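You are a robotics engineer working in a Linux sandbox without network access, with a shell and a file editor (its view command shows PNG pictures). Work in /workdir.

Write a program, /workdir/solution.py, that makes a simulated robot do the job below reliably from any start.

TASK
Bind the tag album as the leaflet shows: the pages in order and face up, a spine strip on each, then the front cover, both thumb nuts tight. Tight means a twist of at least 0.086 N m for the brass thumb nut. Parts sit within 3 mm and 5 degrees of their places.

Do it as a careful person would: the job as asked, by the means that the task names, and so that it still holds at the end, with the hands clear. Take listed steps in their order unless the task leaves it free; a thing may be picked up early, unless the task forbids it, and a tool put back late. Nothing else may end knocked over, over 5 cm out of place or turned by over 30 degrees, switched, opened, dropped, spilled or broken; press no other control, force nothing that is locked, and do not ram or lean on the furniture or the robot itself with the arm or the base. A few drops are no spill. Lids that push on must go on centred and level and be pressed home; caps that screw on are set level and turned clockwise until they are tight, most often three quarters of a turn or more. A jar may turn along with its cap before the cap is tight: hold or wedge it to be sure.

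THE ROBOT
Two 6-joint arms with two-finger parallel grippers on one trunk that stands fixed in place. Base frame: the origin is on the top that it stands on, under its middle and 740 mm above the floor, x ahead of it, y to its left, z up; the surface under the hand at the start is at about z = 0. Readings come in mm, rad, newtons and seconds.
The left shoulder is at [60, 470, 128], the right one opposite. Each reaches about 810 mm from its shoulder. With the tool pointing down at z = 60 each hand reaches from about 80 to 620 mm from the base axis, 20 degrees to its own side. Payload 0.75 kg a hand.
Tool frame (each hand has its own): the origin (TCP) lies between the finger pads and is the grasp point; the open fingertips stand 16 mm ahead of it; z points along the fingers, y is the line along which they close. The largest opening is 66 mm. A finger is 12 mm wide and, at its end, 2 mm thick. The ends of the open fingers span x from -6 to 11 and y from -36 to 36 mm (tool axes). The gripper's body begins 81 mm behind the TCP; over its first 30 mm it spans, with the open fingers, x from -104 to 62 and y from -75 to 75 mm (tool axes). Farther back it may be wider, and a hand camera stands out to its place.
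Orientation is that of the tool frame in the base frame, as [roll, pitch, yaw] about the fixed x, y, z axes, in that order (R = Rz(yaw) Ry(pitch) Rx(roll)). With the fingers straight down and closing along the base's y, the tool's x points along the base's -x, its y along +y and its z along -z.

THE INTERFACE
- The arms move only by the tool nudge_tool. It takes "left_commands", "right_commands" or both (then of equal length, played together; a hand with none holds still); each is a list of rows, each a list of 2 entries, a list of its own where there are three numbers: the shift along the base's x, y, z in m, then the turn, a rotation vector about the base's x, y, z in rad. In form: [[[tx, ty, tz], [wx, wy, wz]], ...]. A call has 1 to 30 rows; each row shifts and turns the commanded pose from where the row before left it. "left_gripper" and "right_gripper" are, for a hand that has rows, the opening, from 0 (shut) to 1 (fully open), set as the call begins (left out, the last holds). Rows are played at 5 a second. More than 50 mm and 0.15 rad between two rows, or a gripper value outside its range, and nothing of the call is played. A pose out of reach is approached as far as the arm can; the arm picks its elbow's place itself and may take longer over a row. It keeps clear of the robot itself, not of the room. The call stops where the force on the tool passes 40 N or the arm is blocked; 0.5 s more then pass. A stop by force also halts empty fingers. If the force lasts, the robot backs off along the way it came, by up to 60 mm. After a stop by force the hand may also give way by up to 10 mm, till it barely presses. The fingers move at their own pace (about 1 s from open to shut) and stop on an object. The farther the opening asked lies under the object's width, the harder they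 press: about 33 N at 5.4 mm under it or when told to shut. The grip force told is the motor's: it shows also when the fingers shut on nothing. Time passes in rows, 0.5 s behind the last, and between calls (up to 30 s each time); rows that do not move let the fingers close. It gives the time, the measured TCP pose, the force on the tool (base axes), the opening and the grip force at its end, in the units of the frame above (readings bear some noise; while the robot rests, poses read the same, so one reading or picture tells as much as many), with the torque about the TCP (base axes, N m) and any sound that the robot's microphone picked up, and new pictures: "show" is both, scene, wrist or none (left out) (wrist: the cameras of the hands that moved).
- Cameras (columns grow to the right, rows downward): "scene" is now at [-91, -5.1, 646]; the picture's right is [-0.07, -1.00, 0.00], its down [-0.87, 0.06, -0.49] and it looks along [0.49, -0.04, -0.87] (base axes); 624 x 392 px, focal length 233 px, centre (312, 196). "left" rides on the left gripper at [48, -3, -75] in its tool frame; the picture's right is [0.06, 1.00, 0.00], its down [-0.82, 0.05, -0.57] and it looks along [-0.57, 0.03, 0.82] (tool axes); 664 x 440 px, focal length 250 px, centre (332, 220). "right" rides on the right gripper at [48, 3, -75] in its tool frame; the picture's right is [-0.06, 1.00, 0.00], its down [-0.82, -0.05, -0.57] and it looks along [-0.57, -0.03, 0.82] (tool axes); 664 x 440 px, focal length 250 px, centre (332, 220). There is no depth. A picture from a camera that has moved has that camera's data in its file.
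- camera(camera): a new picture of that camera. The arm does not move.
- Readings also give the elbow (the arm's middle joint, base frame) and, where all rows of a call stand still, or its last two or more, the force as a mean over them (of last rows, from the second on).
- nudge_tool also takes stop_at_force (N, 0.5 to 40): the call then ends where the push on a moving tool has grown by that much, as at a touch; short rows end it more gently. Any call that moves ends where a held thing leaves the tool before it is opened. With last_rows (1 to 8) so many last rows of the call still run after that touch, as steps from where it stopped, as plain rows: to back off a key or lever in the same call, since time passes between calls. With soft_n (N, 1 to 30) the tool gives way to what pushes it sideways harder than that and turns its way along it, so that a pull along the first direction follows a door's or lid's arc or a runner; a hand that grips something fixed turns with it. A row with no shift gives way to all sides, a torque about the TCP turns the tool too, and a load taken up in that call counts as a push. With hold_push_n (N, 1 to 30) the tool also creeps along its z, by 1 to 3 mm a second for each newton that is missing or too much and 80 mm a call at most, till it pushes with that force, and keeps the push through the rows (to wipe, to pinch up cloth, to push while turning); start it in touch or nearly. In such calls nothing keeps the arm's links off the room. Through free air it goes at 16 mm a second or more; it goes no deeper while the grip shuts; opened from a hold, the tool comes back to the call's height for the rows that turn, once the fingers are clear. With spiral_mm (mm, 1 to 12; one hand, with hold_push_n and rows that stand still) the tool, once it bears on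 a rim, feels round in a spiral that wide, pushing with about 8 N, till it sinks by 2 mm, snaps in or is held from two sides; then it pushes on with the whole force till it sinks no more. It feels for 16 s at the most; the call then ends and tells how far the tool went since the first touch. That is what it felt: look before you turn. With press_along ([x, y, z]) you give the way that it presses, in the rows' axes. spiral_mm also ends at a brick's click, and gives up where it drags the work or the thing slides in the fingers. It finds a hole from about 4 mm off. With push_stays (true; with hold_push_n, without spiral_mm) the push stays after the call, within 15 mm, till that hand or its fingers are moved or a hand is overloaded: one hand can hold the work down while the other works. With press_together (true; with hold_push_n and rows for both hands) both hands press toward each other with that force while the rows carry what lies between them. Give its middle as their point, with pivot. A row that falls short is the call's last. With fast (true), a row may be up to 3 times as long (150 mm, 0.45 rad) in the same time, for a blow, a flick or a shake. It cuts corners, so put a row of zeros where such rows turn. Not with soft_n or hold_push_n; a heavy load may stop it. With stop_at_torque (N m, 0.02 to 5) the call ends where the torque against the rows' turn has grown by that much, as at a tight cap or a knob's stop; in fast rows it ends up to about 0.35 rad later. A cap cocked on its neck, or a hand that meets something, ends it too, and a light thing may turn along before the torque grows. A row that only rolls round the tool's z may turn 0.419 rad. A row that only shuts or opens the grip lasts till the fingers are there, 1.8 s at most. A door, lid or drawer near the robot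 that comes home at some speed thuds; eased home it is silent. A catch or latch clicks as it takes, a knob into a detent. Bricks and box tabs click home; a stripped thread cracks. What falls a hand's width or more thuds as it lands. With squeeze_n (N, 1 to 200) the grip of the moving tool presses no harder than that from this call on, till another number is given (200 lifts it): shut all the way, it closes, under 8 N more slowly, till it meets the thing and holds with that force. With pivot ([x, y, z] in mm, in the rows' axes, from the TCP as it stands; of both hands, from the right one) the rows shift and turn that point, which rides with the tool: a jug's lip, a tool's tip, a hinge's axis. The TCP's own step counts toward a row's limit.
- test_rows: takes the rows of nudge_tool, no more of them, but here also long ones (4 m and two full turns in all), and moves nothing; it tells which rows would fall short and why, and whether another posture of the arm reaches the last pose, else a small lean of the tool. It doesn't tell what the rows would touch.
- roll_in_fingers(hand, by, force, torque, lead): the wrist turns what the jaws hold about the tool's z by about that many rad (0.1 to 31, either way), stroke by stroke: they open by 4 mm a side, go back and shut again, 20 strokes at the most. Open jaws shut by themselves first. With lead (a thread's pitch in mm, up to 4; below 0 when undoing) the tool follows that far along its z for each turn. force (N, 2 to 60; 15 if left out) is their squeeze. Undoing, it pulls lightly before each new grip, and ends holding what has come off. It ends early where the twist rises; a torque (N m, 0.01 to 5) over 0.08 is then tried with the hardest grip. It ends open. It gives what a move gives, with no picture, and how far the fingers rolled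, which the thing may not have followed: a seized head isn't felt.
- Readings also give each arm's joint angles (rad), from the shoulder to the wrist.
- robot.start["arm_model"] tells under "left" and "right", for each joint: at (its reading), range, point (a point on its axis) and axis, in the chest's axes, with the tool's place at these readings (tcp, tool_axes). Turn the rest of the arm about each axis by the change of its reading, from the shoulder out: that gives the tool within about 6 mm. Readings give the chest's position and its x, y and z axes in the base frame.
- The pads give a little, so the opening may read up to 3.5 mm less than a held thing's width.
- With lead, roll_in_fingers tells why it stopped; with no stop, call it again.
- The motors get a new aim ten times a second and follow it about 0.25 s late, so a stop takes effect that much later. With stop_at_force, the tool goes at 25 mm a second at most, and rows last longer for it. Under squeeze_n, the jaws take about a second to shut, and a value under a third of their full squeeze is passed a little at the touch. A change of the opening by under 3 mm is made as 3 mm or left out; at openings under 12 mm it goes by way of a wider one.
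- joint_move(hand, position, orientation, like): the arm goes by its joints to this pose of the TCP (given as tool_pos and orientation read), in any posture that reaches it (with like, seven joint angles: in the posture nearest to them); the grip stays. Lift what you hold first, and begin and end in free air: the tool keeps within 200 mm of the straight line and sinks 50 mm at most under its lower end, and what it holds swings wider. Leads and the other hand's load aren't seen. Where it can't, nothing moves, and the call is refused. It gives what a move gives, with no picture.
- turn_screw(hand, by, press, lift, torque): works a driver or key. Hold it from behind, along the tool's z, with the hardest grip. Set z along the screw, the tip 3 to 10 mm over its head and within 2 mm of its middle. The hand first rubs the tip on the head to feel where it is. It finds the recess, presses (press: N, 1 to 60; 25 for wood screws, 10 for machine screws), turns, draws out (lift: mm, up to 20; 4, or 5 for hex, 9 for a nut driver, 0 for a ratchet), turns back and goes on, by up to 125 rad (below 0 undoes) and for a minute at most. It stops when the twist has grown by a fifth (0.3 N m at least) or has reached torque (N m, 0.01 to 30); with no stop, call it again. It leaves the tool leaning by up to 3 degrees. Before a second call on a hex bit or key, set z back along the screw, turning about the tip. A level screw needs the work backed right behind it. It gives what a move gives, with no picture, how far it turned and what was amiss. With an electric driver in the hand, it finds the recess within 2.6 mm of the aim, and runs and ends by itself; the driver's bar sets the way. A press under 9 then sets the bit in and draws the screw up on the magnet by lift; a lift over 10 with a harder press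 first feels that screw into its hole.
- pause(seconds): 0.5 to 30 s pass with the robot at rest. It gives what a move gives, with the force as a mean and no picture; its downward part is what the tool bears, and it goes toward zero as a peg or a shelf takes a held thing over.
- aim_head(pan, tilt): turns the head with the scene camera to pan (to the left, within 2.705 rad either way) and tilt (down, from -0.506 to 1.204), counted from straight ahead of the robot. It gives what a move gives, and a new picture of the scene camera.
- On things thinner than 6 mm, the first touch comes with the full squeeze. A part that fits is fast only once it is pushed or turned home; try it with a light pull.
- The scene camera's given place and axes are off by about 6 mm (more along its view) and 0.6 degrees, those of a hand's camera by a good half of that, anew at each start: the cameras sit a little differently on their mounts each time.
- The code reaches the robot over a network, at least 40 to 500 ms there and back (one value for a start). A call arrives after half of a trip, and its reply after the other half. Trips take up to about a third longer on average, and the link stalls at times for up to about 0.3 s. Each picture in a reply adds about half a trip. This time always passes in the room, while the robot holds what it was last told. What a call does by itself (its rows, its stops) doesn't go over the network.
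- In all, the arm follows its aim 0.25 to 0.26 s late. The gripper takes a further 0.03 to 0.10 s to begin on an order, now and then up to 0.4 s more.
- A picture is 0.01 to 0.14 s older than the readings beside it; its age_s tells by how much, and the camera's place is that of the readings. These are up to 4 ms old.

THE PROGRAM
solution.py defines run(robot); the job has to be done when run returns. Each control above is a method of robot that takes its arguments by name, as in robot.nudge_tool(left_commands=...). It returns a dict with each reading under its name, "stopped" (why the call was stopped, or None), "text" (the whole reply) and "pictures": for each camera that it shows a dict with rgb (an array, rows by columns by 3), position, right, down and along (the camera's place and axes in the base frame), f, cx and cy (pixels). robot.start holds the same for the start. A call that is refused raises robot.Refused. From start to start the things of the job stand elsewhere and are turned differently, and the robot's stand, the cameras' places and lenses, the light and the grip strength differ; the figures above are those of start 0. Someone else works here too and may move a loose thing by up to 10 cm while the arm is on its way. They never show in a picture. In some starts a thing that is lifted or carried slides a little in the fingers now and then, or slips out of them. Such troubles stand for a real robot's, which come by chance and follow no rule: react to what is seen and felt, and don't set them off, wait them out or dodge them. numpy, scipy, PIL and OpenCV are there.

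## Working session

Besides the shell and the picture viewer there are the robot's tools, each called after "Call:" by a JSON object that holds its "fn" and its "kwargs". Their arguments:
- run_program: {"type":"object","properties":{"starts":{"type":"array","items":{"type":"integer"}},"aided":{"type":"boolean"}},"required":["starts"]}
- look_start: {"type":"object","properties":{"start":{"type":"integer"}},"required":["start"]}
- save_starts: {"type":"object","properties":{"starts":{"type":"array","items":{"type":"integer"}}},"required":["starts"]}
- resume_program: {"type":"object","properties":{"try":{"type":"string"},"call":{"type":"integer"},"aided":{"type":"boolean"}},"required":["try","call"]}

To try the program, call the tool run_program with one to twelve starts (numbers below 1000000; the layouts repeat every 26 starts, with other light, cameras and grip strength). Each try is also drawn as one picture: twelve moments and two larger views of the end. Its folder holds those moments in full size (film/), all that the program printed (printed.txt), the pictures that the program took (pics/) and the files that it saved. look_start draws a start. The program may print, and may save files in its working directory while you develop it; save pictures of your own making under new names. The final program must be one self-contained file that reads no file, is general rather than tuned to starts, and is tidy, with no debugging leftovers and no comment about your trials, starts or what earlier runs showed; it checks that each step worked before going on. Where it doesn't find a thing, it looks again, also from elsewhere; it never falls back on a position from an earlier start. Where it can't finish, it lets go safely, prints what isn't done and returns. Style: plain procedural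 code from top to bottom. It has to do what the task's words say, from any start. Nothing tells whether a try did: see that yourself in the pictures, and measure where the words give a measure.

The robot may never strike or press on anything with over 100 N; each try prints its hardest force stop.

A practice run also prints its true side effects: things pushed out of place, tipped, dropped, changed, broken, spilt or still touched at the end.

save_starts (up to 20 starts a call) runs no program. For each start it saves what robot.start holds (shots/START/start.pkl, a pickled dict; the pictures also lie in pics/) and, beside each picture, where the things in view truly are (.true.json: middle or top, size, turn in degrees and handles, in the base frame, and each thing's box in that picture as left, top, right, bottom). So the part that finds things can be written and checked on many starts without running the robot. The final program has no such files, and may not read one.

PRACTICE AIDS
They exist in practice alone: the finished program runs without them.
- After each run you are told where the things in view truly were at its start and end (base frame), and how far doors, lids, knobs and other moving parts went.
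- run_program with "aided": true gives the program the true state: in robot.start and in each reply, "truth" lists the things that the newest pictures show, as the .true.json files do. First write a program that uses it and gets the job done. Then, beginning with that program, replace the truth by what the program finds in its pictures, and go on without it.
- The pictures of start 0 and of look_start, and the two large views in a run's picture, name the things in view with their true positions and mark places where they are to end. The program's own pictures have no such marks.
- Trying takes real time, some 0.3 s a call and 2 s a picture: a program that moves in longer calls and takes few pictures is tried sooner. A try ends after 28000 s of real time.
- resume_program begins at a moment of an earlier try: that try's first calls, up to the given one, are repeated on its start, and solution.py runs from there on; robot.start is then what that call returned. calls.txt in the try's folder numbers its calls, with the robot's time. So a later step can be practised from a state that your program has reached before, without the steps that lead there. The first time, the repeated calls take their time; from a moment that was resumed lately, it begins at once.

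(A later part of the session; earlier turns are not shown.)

View /workdir/pics/m.png

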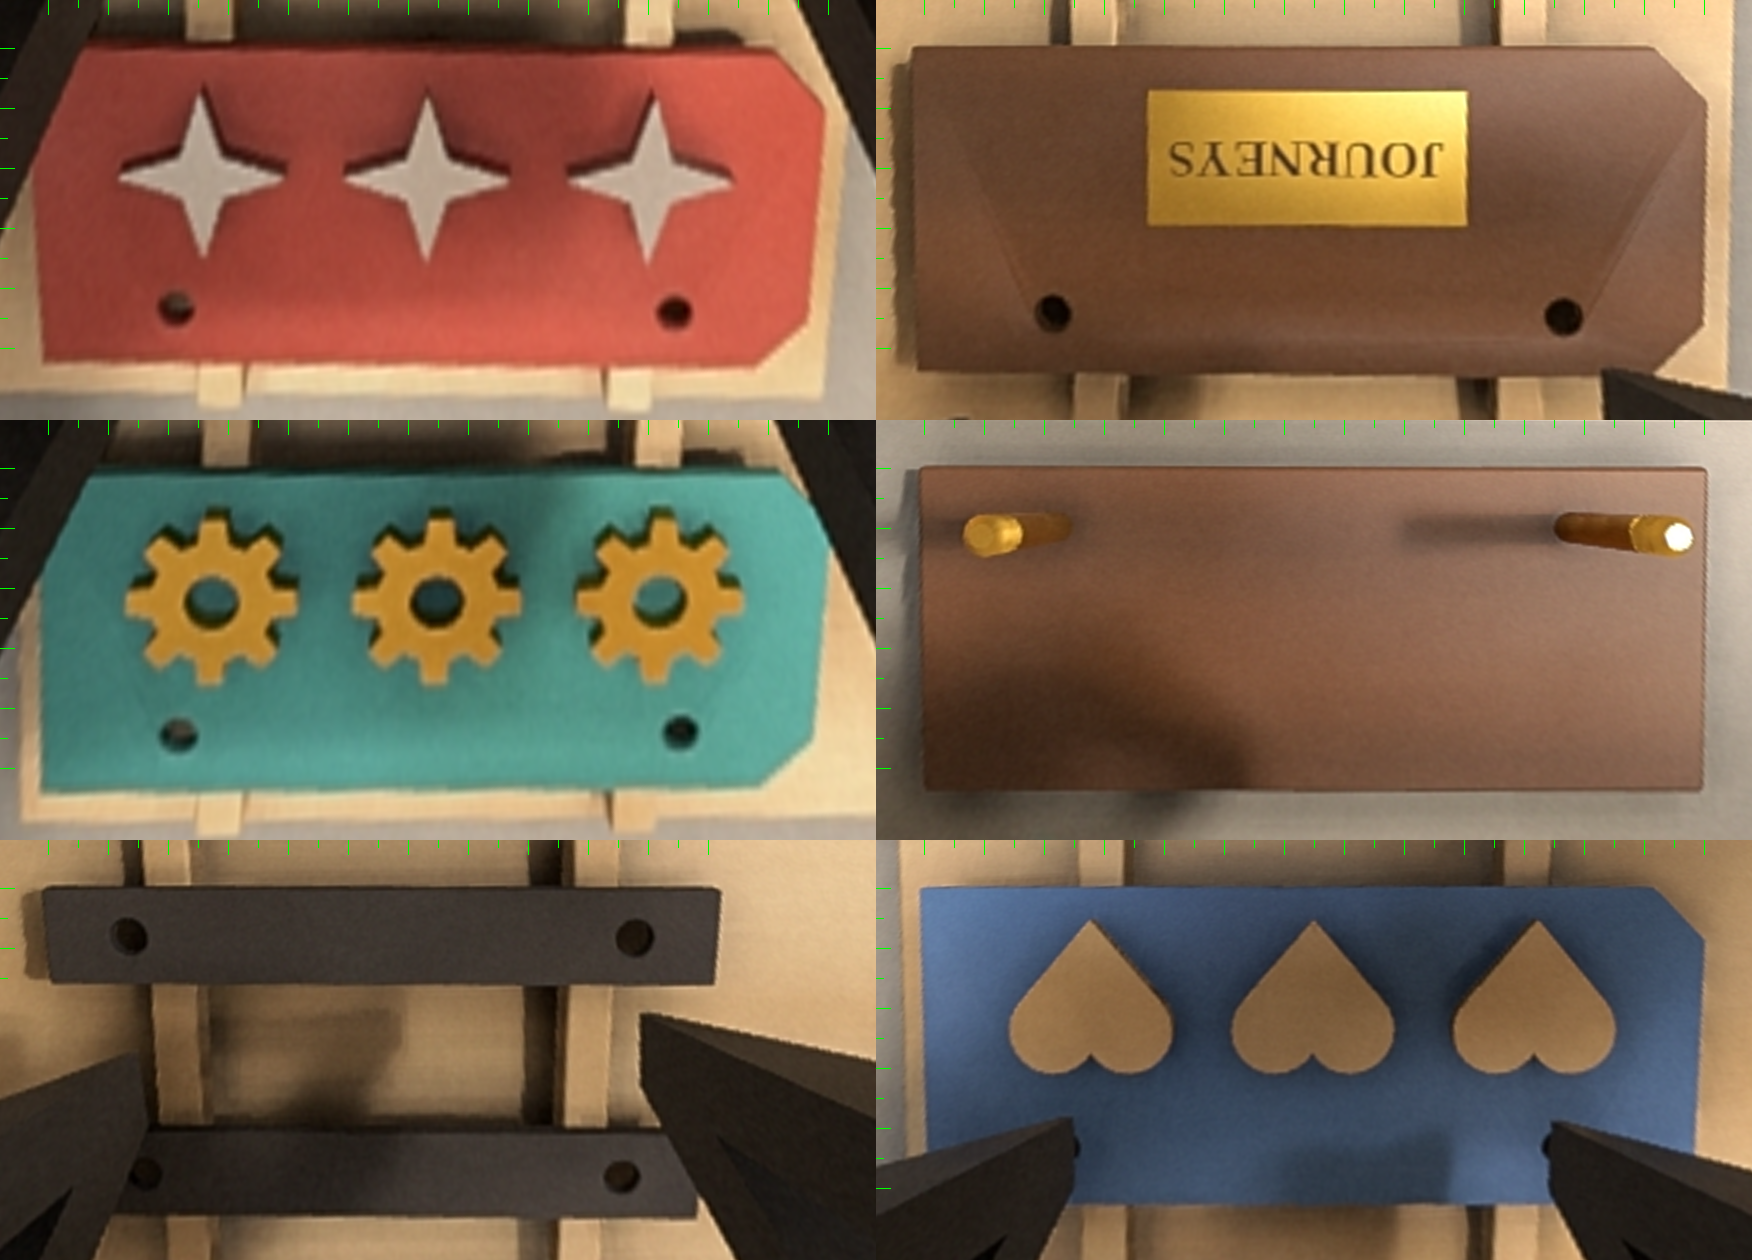

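```bash
cd /workdir; cat > solution.py <<'E'
import numpy as np, pickle
from scipy.spatial.transform import Rotation as Rot
def pose(r,h):
    return np.array(r[h+'_tool_pos'],float), Rot.from_euler('xyz',r[h+'_orientation']).as_matrix()
def down(yaw=0,pitch=0):
    return Rot.from_euler('z',yaw,degrees=True).as_matrix()@Rot.from_euler('y',pitch,degrees=True).as_matrix()@np.diag([-1.,1,-1])
def run(robot):
    S={'r':robot.start}
    C={h:pose(robot.start,h) for h in ('left','right')}
    LOG=[]
    def go(h,p,R,show='none',hold=0,tag='',**k):
        p0,R0=C[h]; p=np.array(p,float)
        d=p-p0; w=Rot.from_matrix(R@R0.T).as_rotvec()
        n=int(max(1,np.ceil(np.linalg.norm(d)/30),np.ceil(np.linalg.norm(w)/0.12)))
        rows=[[list(d/n/1000),list(w/n)]]*n+[[[0,0,0],[0,0,0]]]*hold
        if show!='none': k['show']=show
        r=robot.nudge_tool(**{h+'_commands':rows},**k)
        S['r']=r; C[h]=(p,R)
        p1,R1=pose(r,h)
        LOG.append(dict(h=h,cmd=(p,R),r=r,tag=tag))
        print(tag,p.round(1),'->',p1,'err',(p1-p).round(1),np.degrees(Rot.from_matrix(R1@R.T).as_rotvec()).round(2),r[h+'_ft_force'],r[h+'_joint angles'],r['stopped'],r['time_s'])
        return r
    h='left'
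    R=down(-90)
    p=np.array([388.,160,70])
    go(h,p+[0,0,60],R); go(h,p,R)
    for i in range(3): go(h,p,R,tag='still')
    go(h,p,R,hold=10,tag='long')
    for ax in range(3):
        for sg,n in ((1,10),(-1,14),(1,4)):
            for i in range(n):
                p[ax]+=sg*1.0
                go(h,p,R,tag='xyz'[ax])
    a=0
    for sg,n in ((1,6),(-1,10),(1,4)):
        for i in range(n):
            a+=sg*.3
            go(h,p,down(-90+a),tag='yaw')
    for d in ([10,0,0],[0,0,0],[-10,0,0],[0,0,0],[0,10,0],[0,0,0],[0,-10,0],[0,0,0],[0,0,15],[0,0,0],[0,0,-15],[0,0,0]):
        go(h,p+d,R,show='wrist',hold=1,tag='pic')
    for a in (-10,0,10,0):
        go(h,p,down(-90+a),show='wrist',hold=1,tag='picyaw')
    pickle.dump(LOG,open('log.pkl','wb'))
E
```

```text
(no output)
```

Call:
{"fn": "run_program", "kwargs": {"starts": [5]}}

```text
start 5: the program ran to its end; ended at 128 s after 126 calls; force stops 0; side effects: none; picture: runs/005_start5/film.png
truly, at the start (base frame, mm): album back with two posts middle [313.0, -32.0, 23.0], turned -95.0 degrees; black spine strip middle [271.0, -410.0, 16.0], turned -94.0 degrees; teal tag page middle [388.0, 140.0, 17.0], turned -90.0 degrees; black spine strip middle [313.0, -413.0, 16.0], turned -94.0 degrees; cream tag page middle [302.0, 300.0, 17.0], turned -90.0 degrees; black spine strip middle [355.0, -416.0, 16.0], turned -94.0 degrees; red tag page middle [388.0, 300.0, 17.0], turned -90.0 degrees; black spine strip middle [397.0, -419.0, 16.0], turned -94.0 degrees; blue tag page middle [302.0, 140.0, 17.0], turned -90.0 degrees; album front cover middle [388.0, -258.0, 16.0], turned -94.0 degrees; brass thumb nut middle [300.0, -220.0, 13.0], turned -94.0 degrees; brass thumb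 nut middle [277.0, -301.0, 13.0], turned -53.0 degrees; album parts board middle [340.0, -335.0, 7.0], turned -94.0 degrees; tag page board middle [345.0, 220.0, 7.0], turned -90.0 degrees; tag album leaflet middle [590.0, -15.0, 133.0], turned -94.0 degrees; napkin middle [300.0, -603.0, 20.0], its own corners [[291.0, -515.0, 1.0], [277.0, -585.0, 6.0], [290.0, -707.0, 1.0], [381.0, -544.0, 1.0]], 24% lying open
truly, at the end (base frame, mm): album back with two posts middle [313.0, -32.0, 23.0], turned -95.0 degrees; black spine strip middle [271.0, -410.0, 16.0], turned -94.0 degrees; teal tag page middle [388.0, 140.0, 17.0], turned -90.0 degrees; black spine strip middle [313.0, -413.0, 16.0], turned -94.0 degrees; cream tag page middle [302.0, 300.0, 17.0], turned -90.0 degrees; black spine strip middle [355.0, -416.0, 16.0], turned -94.0 degrees; red tag page middle [388.0, 300.0, 17.0], turned -90.0 degrees; black spine strip middle [397.0, -419.0, 16.0], turned -94.0 degrees; blue tag page middle [302.0, 140.0, 17.0], turned -90.0 degrees; album front cover middle [388.0, -258.0, 16.0], turned -94.0 degrees; brass thumb nut middle [300.0, -220.0, 13.0], turned -94.0 degrees; brass thumb nut middle [277.0, -301.0, 13.0], turned -53.0 degrees; tag page board middle [345.0, 220.0, 7.0], turned -90.0 degrees; album parts board middle [340.0, -335.0, 7.0], turned -94.0 degrees; tag album leaflet middle [590.0, -15.0, 133.0], turned -94.0 degrees; rumpled yellow t-shirt middle [290.0, 524.0, 28.0], its own corners (two of the hem, then the upper outer ends) [[227.0, 542.0, 2.0], [256.0, 455.0, 2.0], [286.0, 428.0, 1.0], [246.0, 606.0, 1.0]], the middle of its top edge [389.0, 503.0, 2.0], 20% lying open
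 [0.74, 0.424, 0.0, 1.501, 0.024, 1.244, -0.834] None 107.7
pic [388. 160.  70.] -> [388.  164.3  67. ] err [ 0.   4.3 -3. ] [0.57 2.61 0.31] [4.6, -3.7, -1.0] [0.74, 0.424, 0.0, 1.524, 0.024, 1.236, -0.834] None 109.0
pic [378. 160.  70.] -> [377.9 163.8  65.9] err [-0.1  3.8 -4.1] [ 0.81  2.78 -0.2 ] [5.2, -4.5, -0.8] [0.756, 0.405, 0.0, 1.557, 0.024, 1.223, -0.827] None 110.2
pic [388. 160.  70.] -> [382.2 162.4  71.7] err [-5.8  2.4  1.7] [ 0.41  2.38 -0.21] [-3.5, 2.9, -0.4] [0.752, 0.405, 0.0, 1.538, 0.024, 1.236, -0.831] None 111.5
pic [388. 170.  70.] -> [384.3 170.1  67.2] err [-3.7  0.1 -2.8] [ 0.69  2.78 -0.09] [4.7, -4.2, -0.7] [0.737, 0.405, 0.0, 1.553, 0.024, 1.227, -0.846] None 112.7
pic [388. 160.  70.] -> [385.8 165.   72.5] err [-2.2  5.   2.5] [0.29 2.27 0.02] [-2.6, 3.3, 0.4] [0.742, 0.405, 0.0, 1.534, 0.024, 1.237, -0.838] None 113.9
pic [388. 150.  70.] -> [385.3 155.3  73.5] err [-2.7  5.3  3.5] [ 0.29  2.27 -0.1 ] [-2.6, 4.2, -0.9] [0.759, 0.424, 0.0, 1.499, 0.024, 1.251, -0.822] None 115.2
pic [388. 160.  70.] -> [383.7 159.4  67.9] err [-4.3 -0.6 -2.1] [ 0.69  2.61 -0.09] [3.7, -3.3, -0.2] [0.754, 0.424, 0.0, 1.52, 0.024, 1.239, -0.826] None 116.4
pic [388. 160.  85.] -> [381.3 161.7  77.9] err [-6.7  1.7 -7.1] [ 1.21  3.3  -0.07] [-0.1, -0.8, -1.8] [0.754, 0.412, 0.0, 1.506, 0.024, 1.281, -0.826] None 117.7
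pic [388. 160.  70.] -> [384.7 158.6  74.6] err [-3.3 -1.4  4.6] [ 0.12  1.98 -0.1 ] [0.8, -2.3, 1.0] [0.754, 0.41, 0.0, 1.518, 0.024, 1.241, -0.826] None 118.9
pic [388. 160.  55.] -> [385.  158.9  62. ] err [-3.  -1.1  7. ] [-0.11  1.81  0.01] [0.7, -0.2, 1.7] [0.754, 0.422, 0.0, 1.543, 0.024, 1.199, -0.826] None 120.1
pic [388. 160.  70.] -> [381.1 162.3  64.3] err [-6.9  2.3 -5.7] [ 1.09  3.13 -0.07] [-1.8, 0.6, -1.3] [0.754, 0.424, 0.0, 1.536, 0.024, 1.236, -0.827] None 121.5
picyaw [388. 160.  70.] -> [382.1 162.3  66.4] err [-5.9  2.3 -3.6] [1.22 3.02 0.23] [-1.4, 0.8, -2.9] [0.754, 0.422, 0.0, 1.527, 0.021, 1.244, -0.997] None 123.0
picyaw [388. 160.  70.] -> [382.4 162.1  66.7] err [-5.6  2.1 -3.3] [ 1.11  3.   -0.88] [1.0, -1.2, -0.7] [0.754, 0.422, 0.0, 1.527, 0.021, 1.244, -0.841] None 124.4
picyaw [388. 160.  70.] -> [383.6 160.9  66.7] err [-4.4  0.9 -3.3] [ 0.78  2.55 -0.51] [2.8, -3.4, -0.3] [0.754, 0.422, 0.0, 1.527, 0.021, 1.234, -0.66] None 125.9
picyaw [388. 160.  70.] -> [383.2 161.7  67.1] err [-4.8  1.7 -2.9] [1.08 2.67 0.44] [-0.4, -0.2, -1.8] [0.752, 0.422, 0.0, 1.527, 0.019, 1.241, -0.819] None 127.3
```

```bash
cd /workdir; head -112 runs/005_start5/printed.txt | sed 's/ None//' | cut -c1-190; ls runs/005_start5
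```

```text
 [388. 160. 130.] -> [385.7 158.8 128.7] err [-2.3 -1.2 -1.3] [0.8  2.67 0.32] [4.6, -4.4, 0.4] [0.752, 0.374, 0.0, 1.391, 0.023, 1.422, -0.817] 3.5
 [388. 160.  70.] -> [383.9 161.3  77.5] err [-4.1  1.3  7.5] [0.11 1.87 0.19] [0.5, -1.2, 1.4] [0.752, 0.398, 0.0, 1.527, 0.023, 1.241, -0.824] 4.6
still [388. 160.  70.] -> [383.9 161.   77. ] err [-4.1  1.   7. ] [0.11 1.81 0.19] [0.6, -0.5, 2.4] [0.752, 0.398, 0.0, 1.529, 0.023, 1.239, -0.824] 5.5
still [388. 160.  70.] -> [383.9 161.1  76.8] err [-4.1  1.1  6.8] [0.11 1.87 0.19] [-1.0, -0.8, 0.6] [0.752, 0.398, 0.0, 1.529, 0.023, 1.239, -0.824] 6.4
still [388. 160.  70.] -> [383.8 161.2  76.7] err [-4.2  1.2  6.7] [0.11 1.87 0.19] [-0.4, -0.3, 1.3] [0.752, 0.4, 0.0, 1.531, 0.023, 1.239, -0.824] 7.4
long [388. 160.  70.] -> [383.8 161.7  76. ] err [-4.2  1.7  6. ] [0.11 1.87 0.19] [0.3, -0.1, 0.9] [0.752, 0.4, 0.0, 1.531, 0.023, 1.237, -0.824] 10.3
x [389. 160.  70.] -> [383.7 162.   74.8] err [-5.3  2.   4.8] [0.28 2.1  0.13] [-2.6, 2.2, 0.0] [0.752, 0.403, 0.0, 1.531, 0.023, 1.239, -0.826] 11.2
x [390. 160.  70.] -> [383.5 162.   72.9] err [-6.5  2.   2.9] [0.4  2.27 0.08] [-4.3, 3.0, 0.3] [0.75, 0.407, 0.0, 1.531, 0.023, 1.239, -0.826] 12.1
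x [391. 160.  70.] -> [384.  162.   73.4] err [-7.   2.   3.4] [0.4  2.27 0.08] [-3.9, 3.4, -0.4] [0.75, 0.408, 0.0, 1.527, 0.023, 1.241, -0.827] 13.1
x [392. 160.  70.] -> [385.6 161.9  73. ] err [-6.4  1.9  3. ] [0.4  2.27 0.08] [-4.6, 3.7, -0.6] [0.749, 0.412, 0.0, 1.522, 0.023, 1.243, -0.829] 14.0
x [393. 160.  70.] -> [387.  162.1  73.3] err [-6.   2.1  3.3] [0.51 2.27 0.08] [-4.2, 3.1, -0.1] [0.745, 0.415, 0.0, 1.517, 0.023, 1.246, -0.831] 14.9
x [394. 160.  70.] -> [387.2 162.1  73.4] err [-6.8  2.1  3.4] [0.4  2.27 0.08] [-3.5, 2.7, 0.6] [0.745, 0.415, 0.0, 1.515, 0.023, 1.246, -0.831] 15.8
x [395. 160.  70.] -> [388.5 161.5  72.7] err [-6.5  1.5  2.7] [0.51 2.38 0.14] [-3.4, 3.5, -0.2] [0.744, 0.422, 0.0, 1.508, 0.023, 1.25, -0.833] 16.8
x [396. 160.  70.] -> [390.3 161.6  72.8] err [-5.7  1.6  2.8] [0.51 2.27 0.14] [-4.2, 2.8, -0.4] [0.742, 0.424, 0.0, 1.503, 0.023, 1.251, -0.834] 17.7
x [397. 160.  70.] -> [391.1 161.7  72.9] err [-5.9  1.7  2.9] [0.51 2.27 0.14] [-4.9, 3.3, -0.4] [0.74, 0.426, 0.0, 1.497, 0.023, 1.253, -0.836] 18.6
x [398. 160.  70.] -> [392.1 161.2  73.2] err [-5.9  1.2  3.2] [0.51 2.38 0.14] [-5.4, 3.3, -1.5] [0.74, 0.429, 0.0, 1.494, 0.023, 1.255, -0.836] 19.6
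x [397. 160.  70.] -> [392.5 161.2  73.4] err [-4.5  1.2  3.4] [0.51 2.38 0.14] [-3.2, 1.8, -0.3] [0.738, 0.429, 0.0, 1.492, 0.023, 1.257, -0.838] 20.5
x [396. 160.  70.] -> [392.6 161.2  73.3] err [-3.4  1.2  3.3] [0.51 2.33 0.08] [-0.8, -0.3, 0.8] [0.738, 0.429, 0.0, 1.492, 0.023, 1.257, -0.838] 21.4
x [395. 160.  70.] -> [392.7 161.1  73.2] err [-2.3  1.1  3.2] [0.4  2.33 0.08] [1.0, -1.8, -0.1] [0.738, 0.429, 0.0, 1.492, 0.023, 1.255, -0.838] 22.3
x [394. 160.  70.] -> [392.8 161.1  73. ] err [-1.2  1.1  3. ] [0.4  2.33 0.19] [2.0, -2.1, 1.0] [0.738, 0.429, 0.0, 1.492, 0.023, 1.253, -0.838] 23.3
x [393. 160.  70.] -> [392.2 161.8  71.9] err [-0.8  1.8  1.9] [0.4  2.33 0.19] [1.6, -3.0, 0.2] [0.738, 0.429, 0.0, 1.496, 0.023, 1.251, -0.838] 24.2
x [392. 160.  70.] -> [391.5 162.2  70.9] err [-0.5  2.2  0.9] [0.45 2.38 0.19] [3.5, -2.1, 0.5] [0.738, 0.429, 0.0, 1.501, 0.023, 1.25, -0.838] 25.1
x [391. 160.  70.] -> [390.8 162.7  69.5] err [-0.2  2.7 -0.5] [0.57 2.5  0.2 ] [2.6, -1.7, -0.8] [0.738, 0.429, 0.0, 1.506, 0.023, 1.248, -0.838] 26.0
x [390. 160.  70.] -> [390.6 162.7  69.4] err [ 0.6  2.7 -0.6] [0.57 2.5  0.14] [2.7, -2.3, 0.7] [0.738, 0.429, 0.0, 1.506, 0.023, 1.248, -0.838] 27.0
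x [389. 160.  70.] -> [389.8 163.7  68.3] err [ 0.8  3.7 -1.7] [0.8  2.73 0.15] [4.7, -3.8, -0.4] [0.738, 0.429, 0.0, 1.511, 0.023, 1.246, -0.838] 27.9
x [388. 160.  70.] -> [388.9 164.4  67.3] err [ 0.9  4.4 -2.7] [0.91 2.79 0.26] [5.0, -3.7, -0.8] [0.74, 0.428, 0.0, 1.515, 0.023, 1.244, -0.836] 28.8
x [387. 160.  70.] -> [388.1 163.9  67.4] err [ 1.1  3.9 -2.6] [0.91 2.79 0.26] [5.6, -3.6, -0.4] [0.742, 0.428, 0.0, 1.517, 0.023, 1.244, -0.834] 29.7
x [386. 160.  70.] -> [387.5 164.7  66.7] err [ 1.5  4.7 -3.3] [0.91 2.9  0.26] [5.2, -3.6, -1.4] [0.742, 0.428, 0.0, 1.52, 0.023, 1.243, -0.834] 30.7
x [385. 160.  70.] -> [385.8 164.   66. ] err [ 0.8  4.  -4. ] [0.91 2.79 0.15] [5.1, -4.7, -1.7] [0.745, 0.424, 0.0, 1.525, 0.023, 1.239, -0.833] 31.6
x [384. 160.  70.] -> [385.1 164.3  66.6] err [ 1.1  4.3 -3.4] [0.91 2.79 0.21] [5.2, -3.9, -1.6] [0.745, 0.421, 0.0, 1.529, 0.023, 1.239, -0.831] 32.5
x [385. 160.  70.] -> [384.3 163.7  66.4] err [-0.7  3.7 -3.6] [0.91 2.78 0.09] [2.6, -0.9, -1.2] [0.747, 0.421, 0.0, 1.531, 0.023, 1.237, -0.829] 33.4
x [386. 160.  70.] -> [384.3 163.6  66.6] err [-1.7  3.6 -3.4] [0.91 2.78 0.09] [1.6, -1.9, -1.5] [0.747, 0.421, 0.0, 1.531, 0.023, 1.237, -0.829] 34.4
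x [387. 160.  70.] -> [384.  163.8  66.7] err [-3.   3.8 -3.3] [0.97 2.9  0.15] [-1.4, 1.7, -2.2] [0.747, 0.421, 0.0, 1.531, 0.023, 1.239, -0.829] 35.3
x [388. 160.  70.] -> [384.3 163.6  67.3] err [-3.7  3.6 -2.7] [0.91 2.9  0.15] [-0.9, 2.1, -1.6] [0.747, 0.421, 0.0, 1.529, 0.023, 1.241, -0.829] 36.2
y [388. 161.  70.] -> [384.3 163.6  67.5] err [-3.7  2.6 -2.5] [0.91 2.9  0.15] [0.2, -0.9, -2.0] [0.747, 0.421, 0.0, 1.529, 0.023, 1.241, -0.829] 37.1
y [388. 162.  70.] -> [384.4 163.6  67.7] err [-3.6  1.6 -2.3] [0.91 2.78 0.09] [2.8, -1.3, -1.2] [0.747, 0.421, 0.0, 1.529, 0.023, 1.241, -0.829] 38.0
y [388. 163.  70.] -> [384.4 163.6  67.8] err [-3.6  0.6 -2.2] [0.91 2.78 0.09] [3.4, -3.8, -1.0] [0.747, 0.421, 0.0, 1.529, 0.023, 1.241, -0.829] 39.0
y [388. 164.  70.] -> [384.5 163.9  67.6] err [-3.5 -0.1 -2.4] [0.91 2.78 0.09] [3.9, -4.8, -1.0] [0.747, 0.419, 0.0, 1.529, 0.023, 1.241, -0.831] 39.9
y [388. 165.  70.] -> [384.5 164.3  67.5] err [-3.5 -0.7 -2.5] [0.91 2.78 0.09] [4.4, -5.2, -1.2] [0.745, 0.419, 0.0, 1.531, 0.023, 1.239, -0.831] 40.8
y [388. 166.  70.] -> [383.1 165.5  67.2] err [-4.9 -0.5 -2.8] [0.91 2.78 0.09] [4.5, -5.0, -1.4] [0.745, 0.414, 0.0, 1.539, 0.023, 1.236, -0.833] 41.8
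y [388. 167.  70.] -> [383.1 166.5  66.9] err [-4.9 -0.5 -3.1] [0.91 2.9  0.15] [4.4, -3.9, -0.4] [0.745, 0.412, 0.0, 1.543, 0.023, 1.234, -0.833] 42.7
y [388. 168.  70.] -> [384.  168.3  66.6] err [-4.   0.3 -3.4] [0.91 2.9  0.21] [4.2, -4.9, -0.8] [0.74, 0.412, 0.0, 1.546, 0.023, 1.232, -0.836] 43.6
y [388. 169.  70.] -> [384.  169.   66.5] err [-4.   0.  -3.5] [0.91 2.9  0.15] [4.5, -5.0, -1.2] [0.738, 0.41, 0.0, 1.548, 0.023, 1.232, -0.838] 44.5
y [388. 170.  70.] -> [383.9 169.6  66.6] err [-4.1 -0.4 -3.4] [0.91 2.9  0.15] [4.1, -4.8, -1.1] [0.738, 0.408, 0.0, 1.552, 0.023, 1.23, -0.84] 45.5
y [388. 169.  70.] -> [383.9 169.7  66.7] err [-4.1  0.7 -3.3] [0.91 2.9  0.15] [3.3, -3.3, -0.9] [0.738, 0.408, 0.0, 1.552, 0.023, 1.23, -0.84] 46.4
y [388. 168.  70.] -> [383.9 169.8  66.8] err [-4.1  1.8 -3.2] [0.91 2.9  0.15] [2.6, -2.1, -1.0] [0.738, 0.408, 0.0, 1.552, 0.023, 1.23, -0.84] 47.3
y [388. 167.  70.] -> [384.  169.8  66.9] err [-4.   2.8 -3.1] [0.91 2.9  0.15] [0.4, -1.8, -0.6] [0.737, 0.407, 0.0, 1.552, 0.023, 1.23, -0.84] 48.3
y [388. 166.  70.] -> [383.9 170.2  67.2] err [-4.1  4.2 -2.8] [1.03 2.9  0.15] [-0.8, 0.6, -2.3] [0.737, 0.407, 0.0, 1.55, 0.023, 1.234, -0.84] 49.2
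y [388. 165.  70.] -> [384.5 169.5  68.4] err [-3.5  4.5 -1.6] [0.91 2.9  0.15] [-2.0, 1.4, -1.6] [0.737, 0.407, 0.0, 1.546, 0.023, 1.236, -0.84] 50.1
y [388. 164.  70.] -> [385.3 168.9  69.4] err [-2.7  4.9 -0.6] [0.8  2.67 0.14] [-1.9, 2.0, -1.9] [0.737, 0.407, 0.0, 1.543, 0.023, 1.237, -0.84] 51.0
y [388. 163.  70.] -> [386.2 168.   71. ] err [-1.8  5.   1. ] [0.69 2.61 0.08] [-1.8, 3.8, -0.8] [0.737, 0.407, 0.0, 1.536, 0.023, 1.239, -0.84] 52.0
y [388. 162.  70.] -> [386.9 167.3  72.1] err [-1.1  5.3  2.1] [0.63 2.5  0.2 ] [-3.2, 3.0, -1.1] [0.738, 0.407, 0.0, 1.532, 0.023, 1.243, -0.838] 52.9
y [388. 161.  70.] -> [386.7 166.7  72.5] err [-1.3  5.7  2.5] [0.63 2.5  0.2 ] [-2.6, 3.0, 0.1] [0.74, 0.407, 0.0, 1.531, 0.023, 1.243, -0.836] 53.8
y [388. 160.  70.] -> [385.8 165.9  72.4] err [-2.2  5.9  2.4] [0.63 2.5  0.2 ] [-2.4, 3.4, -0.9] [0.742, 0.408, 0.0, 1.531, 0.023, 1.243, -0.834] 54.8
y [388. 159.  70.] -> [386.5 165.   73.5] err [-1.5  6.   3.5] [0.4  2.33 0.25] [-3.2, 4.5, -0.5] [0.742, 0.408, 0.0, 1.527, 0.023, 1.243, -0.834] 55.7
y [388. 158.  70.] -> [386.2 164.2  73.5] err [-1.8  6.2  3.5] [0.4  2.33 0.25] [-3.4, 3.3, -0.3] [0.744, 0.408, 0.0, 1.525, 0.023, 1.243, -0.833] 56.6
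y [388. 157.  70.] -> [386.7 163.1  73.7] err [-1.3  6.1  3.7] [0.51 2.33 0.25] [-4.2, 4.7, 0.5] [0.745, 0.412, 0.0, 1.52, 0.023, 1.246, -0.831] 57.5
y [388. 156.  70.] -> [386.2 161.6  74. ] err [-1.8  5.6  4. ] [0.4  2.27 0.13] [-3.5, 3.8, -0.8] [0.747, 0.412, 0.0, 1.518, 0.023, 1.246, -0.829] 58.5
y [388. 157.  70.] -> [386.2 161.5  74.1] err [-1.8  4.5  4.1] [0.4  2.27 0.13] [-3.8, 2.3, -0.1] [0.747, 0.412, 0.0, 1.517, 0.023, 1.246, -0.829] 59.4
y [388. 158.  70.] -> [386.3 161.4  74. ] err [-1.7  3.4  4. ] [0.4  2.27 0.13] [-1.8, 2.1, 0.5] [0.749, 0.414, 0.0, 1.517, 0.023, 1.246, -0.829] 60.3
y [388. 159.  70.] -> [386.5 161.1  74. ] err [-1.5  2.1  4. ] [0.29 2.21 0.07] [-0.3, 1.8, 0.1] [0.749, 0.414, 0.0, 1.517, 0.023, 1.244, -0.829] 61.2
y [388. 160.  70.] -> [386.6 161.1  73.8] err [-1.4  1.1  3.8] [0.29 2.21 0.07] [1.1, -0.9, 1.6] [0.749, 0.414, 0.0, 1.518, 0.023, 1.243, -0.829] 62.2
z [388. 160.  71.] -> [386.2 161.4  73.7] err [-1.8  1.4  2.7] [0.4  2.33 0.13] [1.2, -0.4, 0.0] [0.749, 0.414, 0.0, 1.518, 0.023, 1.244, -0.829] 63.1
z [388. 160.  72.] -> [385.7 161.9  73.6] err [-2.3  1.9  1.6] [0.51 2.38 0.14] [0.1, 0.2, -0.9] [0.749, 0.414, 0.0, 1.518, 0.023, 1.248, -0.829] 64.0
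z [388. 160.  73.] -> [385.2 162.3  73.6] err [-2.8  2.3  0.6] [0.63 2.5  0.08] [0.0, 0.3, -1.0] [0.749, 0.414, 0.0, 1.518, 0.023, 1.251, -0.829] 64.9
z [388. 160.  74.] -> [384.8 162.8  73.6] err [-3.2  2.8 -0.4] [0.8  2.67 0.14] [-0.9, 1.0, -2.3] [0.749, 0.414, 0.0, 1.518, 0.023, 1.255, -0.829] 65.9
z [388. 160.  75.] -> [384.5 163.1  73.8] err [-3.5  3.1 -1.2] [0.8  2.78 0.15] [0.7, -0.2, -2.1] [0.749, 0.414, 0.0, 1.517, 0.023, 1.257, -0.829] 66.8
z [388. 160.  76.] -> [384.2 163.4  74.1] err [-3.8  3.4 -1.9] [0.91 2.9  0.15] [-0.5, 0.9, -0.9] [0.749, 0.414, 0.0, 1.517, 0.023, 1.26, -0.829] 67.7
z [388. 160.  77.] -> [384.2 163.3  74.3] err [-3.8  3.3 -2.7] [0.91 2.9  0.15] [-0.7, 1.0, -1.5] [0.749, 0.412, 0.0, 1.517, 0.023, 1.26, -0.829] 68.7
z [388. 160.  78.] -> [383.7 163.7  74.5] err [-4.3  3.7 -3.5] [1.09 3.01 0.15] [-0.8, 1.1, -2.1] [0.749, 0.412, 0.0, 1.517, 0.023, 1.265, -0.829] 69.6
z [388. 160.  79.] -> [383.3 163.9  74.6] err [-4.7  3.9 -4.4] [1.08 3.13 0.16] [-0.7, 0.7, -2.1] [0.749, 0.412, 0.0, 1.517, 0.023, 1.267, -0.829] 70.5
z [388. 160.  80.] -> [383.3 163.9  74.9] err [-4.7  3.9 -5.1] [1.08 3.13 0.16] [-0.2, 0.7, -1.9] [0.749, 0.412, 0.0, 1.515, 0.023, 1.269, -0.829] 71.4
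z [388. 160.  79.] -> [383.4 163.8  75.1] err [-4.6  3.8 -3.9] [1.08 3.13 0.16] [-0.7, 0.7, -2.1] [0.749, 0.412, 0.0, 1.515, 0.023, 1.269, -0.829] 72.4
z [388. 160.  78.] -> [383.9 163.2  75.6] err [-4.1  3.2 -2.4] [0.97 2.9  0.09] [0.3, 0.3, -1.5] [0.749, 0.412, 0.0, 1.515, 0.023, 1.265, -0.829] 73.3
z [388. 160.  77.] -> [384.  163.1  75.8] err [-4.   3.1 -1.2] [0.91 2.9  0.09] [0.0, 0.0, -0.7] [0.749, 0.412, 0.0, 1.513, 0.023, 1.265, -0.829] 74.2
z [388. 160.  76.] -> [384.4 162.7  75.8] err [-3.6  2.7 -0.2] [0.8  2.73 0.15] [1.4, -1.2, -0.9] [0.749, 0.412, 0.0, 1.513, 0.023, 1.262, -0.829] 75.2
z [388. 160.  75.] -> [384.7 162.7  75.7] err [-3.3  2.7  0.7] [0.69 2.73 0.09] [0.6, -0.2, -1.2] [0.749, 0.412, 0.0, 1.513, 0.023, 1.26, -0.829] 76.1
z [388. 160.  74.] -> [385.8 161.7  75.6] err [-2.2  1.7  1.6] [0.51 2.38 0.08] [0.7, -1.0, 1.0] [0.749, 0.41, 0.0, 1.513, 0.023, 1.255, -0.829] 77.0
z [388. 160.  73.] -> [385.8 161.7  75.6] err [-2.2  1.7  2.6] [0.51 2.38 0.08] [1.3, -2.1, 0.1] [0.749, 0.41, 0.0, 1.513, 0.023, 1.255, -0.829] 77.9
z [388. 160.  72.] -> [386.2 161.3  75.4] err [-1.8  1.3  3.4] [0.4  2.27 0.13] [1.4, -1.3, 1.1] [0.749, 0.41, 0.0, 1.515, 0.023, 1.25, -0.829] 78.8
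z [388. 160.  71.] -> [386.4 161.1  75.6] err [-1.6  1.1  4.6] [0.28 2.21 0.13] [0.8, -0.6, 1.3] [0.749, 0.41, 0.0, 1.515, 0.023, 1.248, -0.829] 79.8
z [388. 160.  70.] -> [386.  161.7  74. ] err [-2.   1.7  4. ] [0.28 2.21 0.13] [2.4, -2.2, 1.7] [0.749, 0.41, 0.0, 1.52, 0.023, 1.243, -0.829] 80.7
z [388. 160.  69.] -> [386.2 161.5  73.8] err [-1.8  1.5  4.8] [0.23 2.15 0.13] [-0.1, -0.5, 1.9] [0.749, 0.41, 0.0, 1.52, 0.023, 1.241, -0.829] 81.6
z [388. 160.  68.] -> [386.2 161.5  73.7] err [-1.8  1.5  5.7] [0.23 2.15 0.13] [0.0, -0.5, 1.4] [0.749, 0.41, 0.0, 1.52, 0.023, 1.241, -0.829] 82.5
z [388. 160.  67.] -> [386.5 161.1  73.5] err [-1.5  1.1  6.5] [0.11 1.98 0.13] [1.3, -0.9, 1.8] [0.749, 0.41, 0.0, 1.522, 0.023, 1.237, -0.829] 83.5
z [388. 160.  66.] -> [386.8 160.8  73.3] err [-1.2  0.8  7.3] [-0.    1.92  0.18] [0.0, -1.2, 1.0] [0.749, 0.412, 0.0, 1.522, 0.023, 1.234, -0.829] 84.4
z [388. 160.  67.] -> [386.7 160.8  73.1] err [-1.3  0.8  6.1] [0.11 1.92 0.19] [1.3, 0.1, 1.0] [0.749, 0.412, 0.0, 1.522, 0.023, 1.234, -0.829] 85.3
z [388. 160.  68.] -> [386.3 161.2  73. ] err [-1.7  1.2  5. ] [0.17 1.98 0.13] [-0.9, 1.0, 1.0] [0.749, 0.412, 0.0, 1.522, 0.023, 1.236, -0.829] 86.2
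z [388. 160.  69.] -> [386.3 161.3  72.9] err [-1.7  1.3  3.9] [0.17 2.1  0.13] [0.5, 0.7, 1.1] [0.749, 0.412, 0.0, 1.524, 0.023, 1.237, -0.829] 87.2
z [388. 160.  70.] -> [385.3 162.3  72.9] err [-2.7  2.3  2.9] [0.51 2.38 0.08] [-1.0, 2.6, -0.7] [0.749, 0.412, 0.0, 1.524, 0.023, 1.243, -0.829] 88.1
yaw [388. 160.  70.] -> [385.2 162.3  72.9] err [-2.8  2.3  2.9] [ 0.51  2.38 -0.22] [-1.7, 1.2, 0.4] [0.749, 0.412, 0.0, 1.522, 0.023, 1.244, -0.829] 89.0
yaw [388. 160.  70.] -> [385.3 162.3  73. ] err [-2.7  2.3  3. ] [ 0.5   2.39 -0.29] [-0.6, -0.8, 0.6] [0.749, 0.412, 0.0, 1.522, 0.023, 1.244, -0.826] 89.9
yaw [388. 160.  70.] -> [385.5 162.1  72.9] err [-2.5  2.1  2.9] [ 0.37  2.33 -0.36] [1.4, -0.9, 0.6] [0.749, 0.412, 0.0, 1.522, 0.023, 1.243, -0.822] 90.9
yaw [388. 160.  70.] -> [385.7 161.9  72.9] err [-2.3  1.9  2.9] [ 0.36  2.22 -0.49] [0.7, -0.6, 0.3] [0.749, 0.412, 0.0, 1.522, 0.023, 1.241, -0.819] 91.8
yaw [388. 160.  70.] -> [386.1 161.4  72.7] err [-1.9  1.4  2.7] [ 0.3   2.1  -0.51] [1.4, -1.0, -0.6] [0.749, 0.412, 0.0, 1.524, 0.023, 1.237, -0.813] 92.7
yaw [388. 160.  70.] -> [385.9 161.   72.7] err [-2.1  1.   2.7] [ 0.1   2.22 -0.07] [2.6, -3.0, 0.8] [0.749, 0.412, 0.0, 1.524, 0.026, 1.236, -0.803] 93.7
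yaw [388. 160.  70.] -> [386.3 160.6  72.5] err [-1.7  0.6  2.5] [0.06 2.1  0.23] [1.7, -2.5, 0.7] [0.749, 0.412, 0.0, 1.524, 0.026, 1.234, -0.803] 94.6
yaw [388. 160.  70.] -> [384.6 162.   72.7] err [-3.4  2.   2.7] [0.46 2.51 0.31] [-1.9, 2.1, 0.5] [0.749, 0.412, 0.0, 1.524, 0.026, 1.244, -0.806] 95.5
yaw [388. 160.  70.] -> [384.6 162.   72.7] err [-3.4  2.   2.7] [0.47 2.51 0.5 ] [-1.3, 0.4, 0.2] [0.749, 0.412, 0.0, 1.524, 0.024, 1.244, -0.808] 96.4
yaw [388. 160.  70.] -> [384.6 162.   72.7] err [-3.4  2.   2.7] [0.47 2.51 0.8 ] [-0.5, 0.5, 0.1] [0.749, 0.412, 0.0, 1.524, 0.024, 1.244, -0.808] 97.4
yaw [388. 160.  70.] -> [384.7 162.   72.8] err [-3.3  2.   2.8] [0.44 2.5  0.29] [-2.6, 1.9, -1.0] [0.749, 0.412, 0.0, 1.524, 0.024, 1.244, -0.82] 98.3
yaw [388. 160.  70.] -> [384.8 162.   72.8] err [-3.2  2.   2.8] [0.45 2.5  0.54] [-1.2, 1.2, 0.3] [0.749, 0.412, 0.0, 1.522, 0.024, 1.244, -0.824] 99.2
yaw [388. 160.  70.] -> [384.9 161.8  72.8] err [-3.1  1.8  2.8] [0.4  2.5  0.49] [0.4, -1.7, -0.1] [0.749, 0.412, 0.0, 1.522, 0.024, 1.244, -0.829] 100.1
yaw [388. 160.  70.] -> [385.1 161.7  72.8] err [-2.9  1.7  2.8] [0.42 2.38 0.51] [1.0, -0.9, 0.0] [0.749, 0.412, 0.0, 1.522, 0.024, 1.243, -0.834] 101.1
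yaw [388. 160.  70.] -> [385.5 161.4  72.5] err [-2.5  1.4  2.5] [0.19 2.27 0.69] [1.7, -2.2, 0.7] [0.749, 0.412, 0.0, 1.524, 0.024, 1.239, -0.836] 102.0
yaw [388. 160.  70.] -> [385.7 161.2  72.4] err [-2.3  1.2  2.4] [0.27 2.21 0.3 ] [2.5, -2.5, 1.3] [0.749, 0.412, 0.0, 1.524, 0.024, 1.237, -0.846] 102.9
yaw [388. 160.  70.] -> [385.6 161.6  71.9] err [-2.4  1.6  1.9] [ 0.26  2.21 -0.  ] [2.6, -2.1, 0.4] [0.749, 0.412, 0.0, 1.525, 0.024, 1.236, -0.846] 103.8
yaw [388. 160.  70.] -> [385.5 161.7  71.7] err [-2.5  1.7  1.7] [ 0.26  2.21 -0.3 ] [2.1, -1.9, 0.4] [0.749, 0.412, 0.0, 1.527, 0.024, 1.234, -0.846] 104.8
yaw [388. 160.  70.] -> [385.5 161.7  71.7] err [-2.5  1.7  1.7] [ 0.19  2.15 -0.37] [2.2, -1.9, -0.3] [0.749, 0.412, 0.0, 1.527, 0.024, 1.234, -0.845] 105.7
yaw [388. 160.  70.] -> [385.4 161.8  71.7] err [-2.6  1.8  1.7] [ 0.17  2.21 -0.1 ] [2.9, -2.1, -0.5] [0.749, 0.412, 0.0, 1.527, 0.024, 1.234, -0.833] 106.6
pic [398. 160.  70.] -> [392.  160.8  73.1] err [-6.   0.8  3.1] [0.11 2.1  0.3 ] [-3.9, 4.1, 0.3] [0.74, 0.424, 0.0, 1.501, 0.024, 1.244, -0.834] 107.7
pic [388. 160.  70.] -> [388.  164.3  67. ] err [ 0.   4.3 -3. ] [0.57 2.61 0.31] [4.6, -3.7, -1.0] [0.74, 0.424, 0.0, 1.524, 0.024, 1.236, -0.834] 109.0
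calls.txt
film
film.png
log.pkl
pics
printed.txt
solution.py
```

```bash
cd /workdir; cat > vis0.py <<'E'
import numpy as np, cv2
from scipy.spatial.transform import Rotation as Rot
from scipy.optimize import least_squares
K1=[0.0]
def T_(R,p):
    T=np.eye(4);T[:3,:3]=R;T[:3,3]=p;return T
def rz(a): return Rot.from_euler('z',a,degrees=True).as_matrix()
def camT(p):
    R=np.array([p['right'],p['down'],p['along']],float).T
    u,s,v=np.linalg.svd(R); return T_(u@v,p['position'])
def ap(T,X): return X@T[:3,:3].T+T[:3,3]
def proj(p,X,k1=None):
    k1=K1[0] if k1 is None else k1
    x=X[:,:2]/X[:,2:]; r2=(x**2).sum(1,keepdims=True)
    return x*(1+k1*r2)*p['f']+[p['cx']-.5,p['cy']-.5]
def twist(v): return T_(Rot.from_rotvec(v[3:]).as_matrix(),v[:3])
TAG=[(-56,-27),(65,-27),(65,27),(-56,27),(-65,18),(-65,-18)]
def rectm(L,W): return [(-L/2,-W/2),(L/2,-W/2),(L/2,W/2),(-L/2,W/2)]
def samples(poly,holes,t,eye,step=2.5,hr=3.0):
    X=[];D=[];G=[]
    poly=np.array(poly,float)
    for i,(a,b) in enumerate(zip(poly,np.roll(poly,-1,0))):
        L=np.linalg.norm(b-a);d=(b-a)/L;n=np.array([d[1],-d[0]])
        vis=(eye[:2]-a)@n>0
        for s in np.arange(2,L-1.9,step):
            X.append([*(a+s*d),-t if vis else 0]);D.append([*d,0]);G.append(i+(20 if vis else 0))
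    for j,h in enumerate(holes):
        for a in np.arange(0,6.28,.4):
            X.append([h[0]+hr*np.cos(a),h[1]+hr*np.sin(a),0]);D.append([-np.sin(a),np.cos(a),0]);G.append(10+j)
    return np.array(X),np.array(D),np.array(G)
def edges(im,uv,nrm,rng):
    s=np.arange(-rng-1,rng+1.01,.25)
    tan=nrm[:,::-1]*[1,-1]
    pr=0
    for o in (-1,0,1):
        q=(uv[:,None]+nrm[:,None]*s[None,:,None]+o*tan[:,None]).astype(np.float32)
        pr=pr+cv2.remap(im,q[...,0],q[...,1],cv2.INTER_LINEAR,borderMode=cv2.BORDER_REPLICATE)/3
    g=np.linalg.norm(pr[:,6:]-pr[:,:-6],axis=2); s=s[3:-3]
    w=g*np.exp(-.5*(s/rng)**2)
    k=np.clip(w.argmax(1),2,len(s)-3);i=np.arange(len(k))
    for _ in range(3):
        k=np.clip(k+np.where(g[i,k+1]>g[i,k],1,np.where(g[i,k-1]>g[i,k],-1,0)),2,len(s)-3)
    a,b,c=g[i,k-2],g[i,k],g[i,k+2]
    off=s[k]+.5*np.clip(.5*(a-c)/np.minimum(a-2*b+c,-1e-6),-1,1)
    return off,b
def fit(p,T,poly,holes,t,ranges=(14,10,7,5,3,2,2),mask=None):
    im=p['rgb'].astype(np.float32)
    H,W=im.shape[:2]
    for rng in ranges:
        eye=np.linalg.inv(T)[:3,3]
        X,D,G=samples(poly,holes if rng<6 else [],t,eye)
        uv=proj(p,ap(T,X));d=proj(p,ap(T,X+.1*D))-uv;d/=np.linalg.norm(d,axis=1,keepdims=True)
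        n=d[:,::-1]*[1,-1]
        off,st=edges(im,uv,n,rng)
        ok=(st>12)&(uv[:,0]>3)&(uv[:,0]<W-4)&(uv[:,1]>3)&(uv[:,1]<H-4)
        if mask is not None: ok&=~mask[np.clip(uv[:,1],0,H-1).astype(int),np.clip(uv[:,0],0,W-1).astype(int)]
        tg=uv+n*off[:,None]
        f=lambda v:((proj(p,ap(T@twist(v*[1,1,1,.01,.01,.01]),X[ok]))-tg[ok])*n[ok]).sum(1)
        r=least_squares(f,np.zeros(6),loss='cauchy',f_scale=max(.25,rng/6))
        T=T@twist(r.x*[1,1,1,.01,.01,.01])
    return T,dict(X=X[ok],tg=tg[ok],n=n[ok],res=r.fun,G=G[ok])
def fmask(p):
    d=(cv2.GaussianBlur(p['rgb'],(3,3),0).max(2)<75).astype(np.uint8)
    d=cv2.morphologyEx(d,cv2.MORPH_OPEN,np.ones((9,9)))
    n,l=cv2.connectedComponents(d)
    m=np.isin(l,[x for x in set(l[-1])|set(l[300:,0])|set(l[300:,-1]) if x])
    return cv2.dilate(m.astype(np.uint8),np.ones((9,9)))>0
def draw(p,fits,s=2):
    im=cv2.resize(p['rgb'][...,::-1],None,fx=s,fy=s,interpolation=cv2.INTER_CUBIC)
    for T,I in fits:
        for q,r in zip(I['tg'],I['res']): cv2.circle(im,tuple(((q+.5)*s-.5).round().astype(int)),1,(0,255,0) if abs(r)<.5 else (0,0,255),-1)
    return im
E
cat > an1.py <<'E'
from vis0 import *
import pickle
np.set_printoptions(precision=2,suppress=True,linewidth=160)
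L=[e for e in pickle.load(open('runs/005_start5/log.pkl','rb')) if e['tag'].startswith('pic')]
W=T_(rz(-90),[388,140,17])
C=np.eye(4);out=[];F=[]
for e in L:
    p=e['r']['pictures']['left'];Tc=camT(p)
    T,I=fit(p,np.linalg.inv(Tc@C)@W,TAG,[(-42,17),(42,17)],3,mask=fmask(p),ranges=(20,14,10,7,5,3,2,2))
    true=W@np.linalg.inv(T);C=np.linalg.inv(Tc)@true
    tcp=np.array(e['r']['left_tool_pos']);tt=ap(true@np.linalg.inv(Tc),tcp[None])[0]
    print(e['tag'],tcp,'d',tt-tcp,np.degrees(Rot.from_matrix(true[:3,:3]@Tc[:3,:3].T).as_rotvec()),len(I['res']),np.median(abs(I['res'])).round(2),e['r']['left_ft_force'])
    out.append(draw(p,[(T,I)]));F.append((p,T,I))
cv2.imwrite('pics/m.png',out[0])
def f(v):
    r=[]
    for i,(p,T,I) in enumerate(F):
        X=I['X'].copy();X[X[:,2]<0,2]=-v[1]
        for j,sg in ((10,-1),(11,1)):
            m=I['G']==j;c=np.array([42*sg,17,0]);X[m]=(X[m]-c)*v[2]/3+[v[3]*sg,v[4],0]
        r.append(((proj(p,ap(T@twist(v[5+6*i:11+6*i]*[1,1,1,.01,.01,.01]),X),v[0])-I['tg'])*I['n']).sum(1))
    return np.concatenate(r)
r=least_squares(f,np.r_[0,3,3,42,17,np.zeros(6*len(F))],loss='cauchy',f_scale=.3)
print(r.x[:5].round(4).tolist(),np.median(abs(r.fun)))
E
python3 an1.py
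```

```text
pic [392.  160.8  73.1] d [-0.87 -5.34  0.81] [-3.49  2.37  4.67] 168 0.16 [-3.9, 4.1, 0.3]
pic [388.  164.3  67. ] d [-1.27 -5.48  1.18] [-3.41  2.25  4.8 ] 168 0.13 [4.6, -3.7, -1.0]
pic [377.9 163.8  65.9] d [-1.34 -5.59  0.96] [-3.3   2.14  4.84] 168 0.15 [5.2, -4.5, -0.8]
pic [382.2 162.4  71.7] d [-1.18 -5.69  0.97] [-3.42  2.34  4.77] 168 0.12 [-3.5, 2.9, -0.4]
pic [384.3 170.1  67.2] d [-1.19 -5.52  1.08] [-3.4   2.22  4.81] 168 0.15 [4.7, -4.2, -0.7]
pic [385.8 165.   72.5] d [-0.76 -5.66  1.09] [-3.47  2.53  4.78] 168 0.15 [-2.6, 3.3, 0.4]
pic [385.3 155.3  73.5] d [-0.99 -5.67  1.08] [-3.37  2.59  4.74] 168 0.14 [-2.6, 4.2, -0.9]
pic [383.7 159.4  67.9] d [-1.08 -5.54  0.82] [-3.42  2.36  4.74] 168 0.18 [3.7, -3.3, -0.2]
pic [381.3 161.7  77.9] d [-1.69 -5.57  0.91] [-3.42  2.18  4.67] 168 0.15 [-0.1, -0.8, -1.8]
pic [384.7 158.6  74.6] d [-0.99 -5.78  1.01] [-3.38  2.51  4.73] 168 0.15 [0.8, -2.3, 1.0]
pic [385.  158.9  62. ] d [-1.18 -5.6   0.82] [-3.41  2.15  4.85] 168 0.16 [0.7, -0.2, 1.7]
pic [381.1 162.3  64.3] d [-1.41 -5.56  0.87] [-3.4   2.13  4.83] 168 0.16 [-1.8, 0.6, -1.3]
picyaw [382.1 162.3  66.4] d [-1.52 -5.6   0.85] [-3.38  2.38  4.78] 168 0.17 [-1.4, 0.8, -2.9]
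picyaw [382.4 162.1  66.7] d [-1.37 -5.65  0.9 ] [-3.41  2.25  4.77] 168 0.16 [1.0, -1.2, -0.7]
picyaw [383.6 160.9  66.7] d [-0.73 -5.26  0.98] [-3.37  2.26  4.79] 168 0.14 [2.8, -3.4, -0.3]
picyaw [383.2 161.7  67.1] d [-1.19 -5.39  0.98] [-3.37  2.33  4.8 ] 168 0.15 [-0.4, -0.2, -1.8]
[0.0139, 2.3313, 2.9158, 42.09, 17.0269] 0.12756005109642835
```

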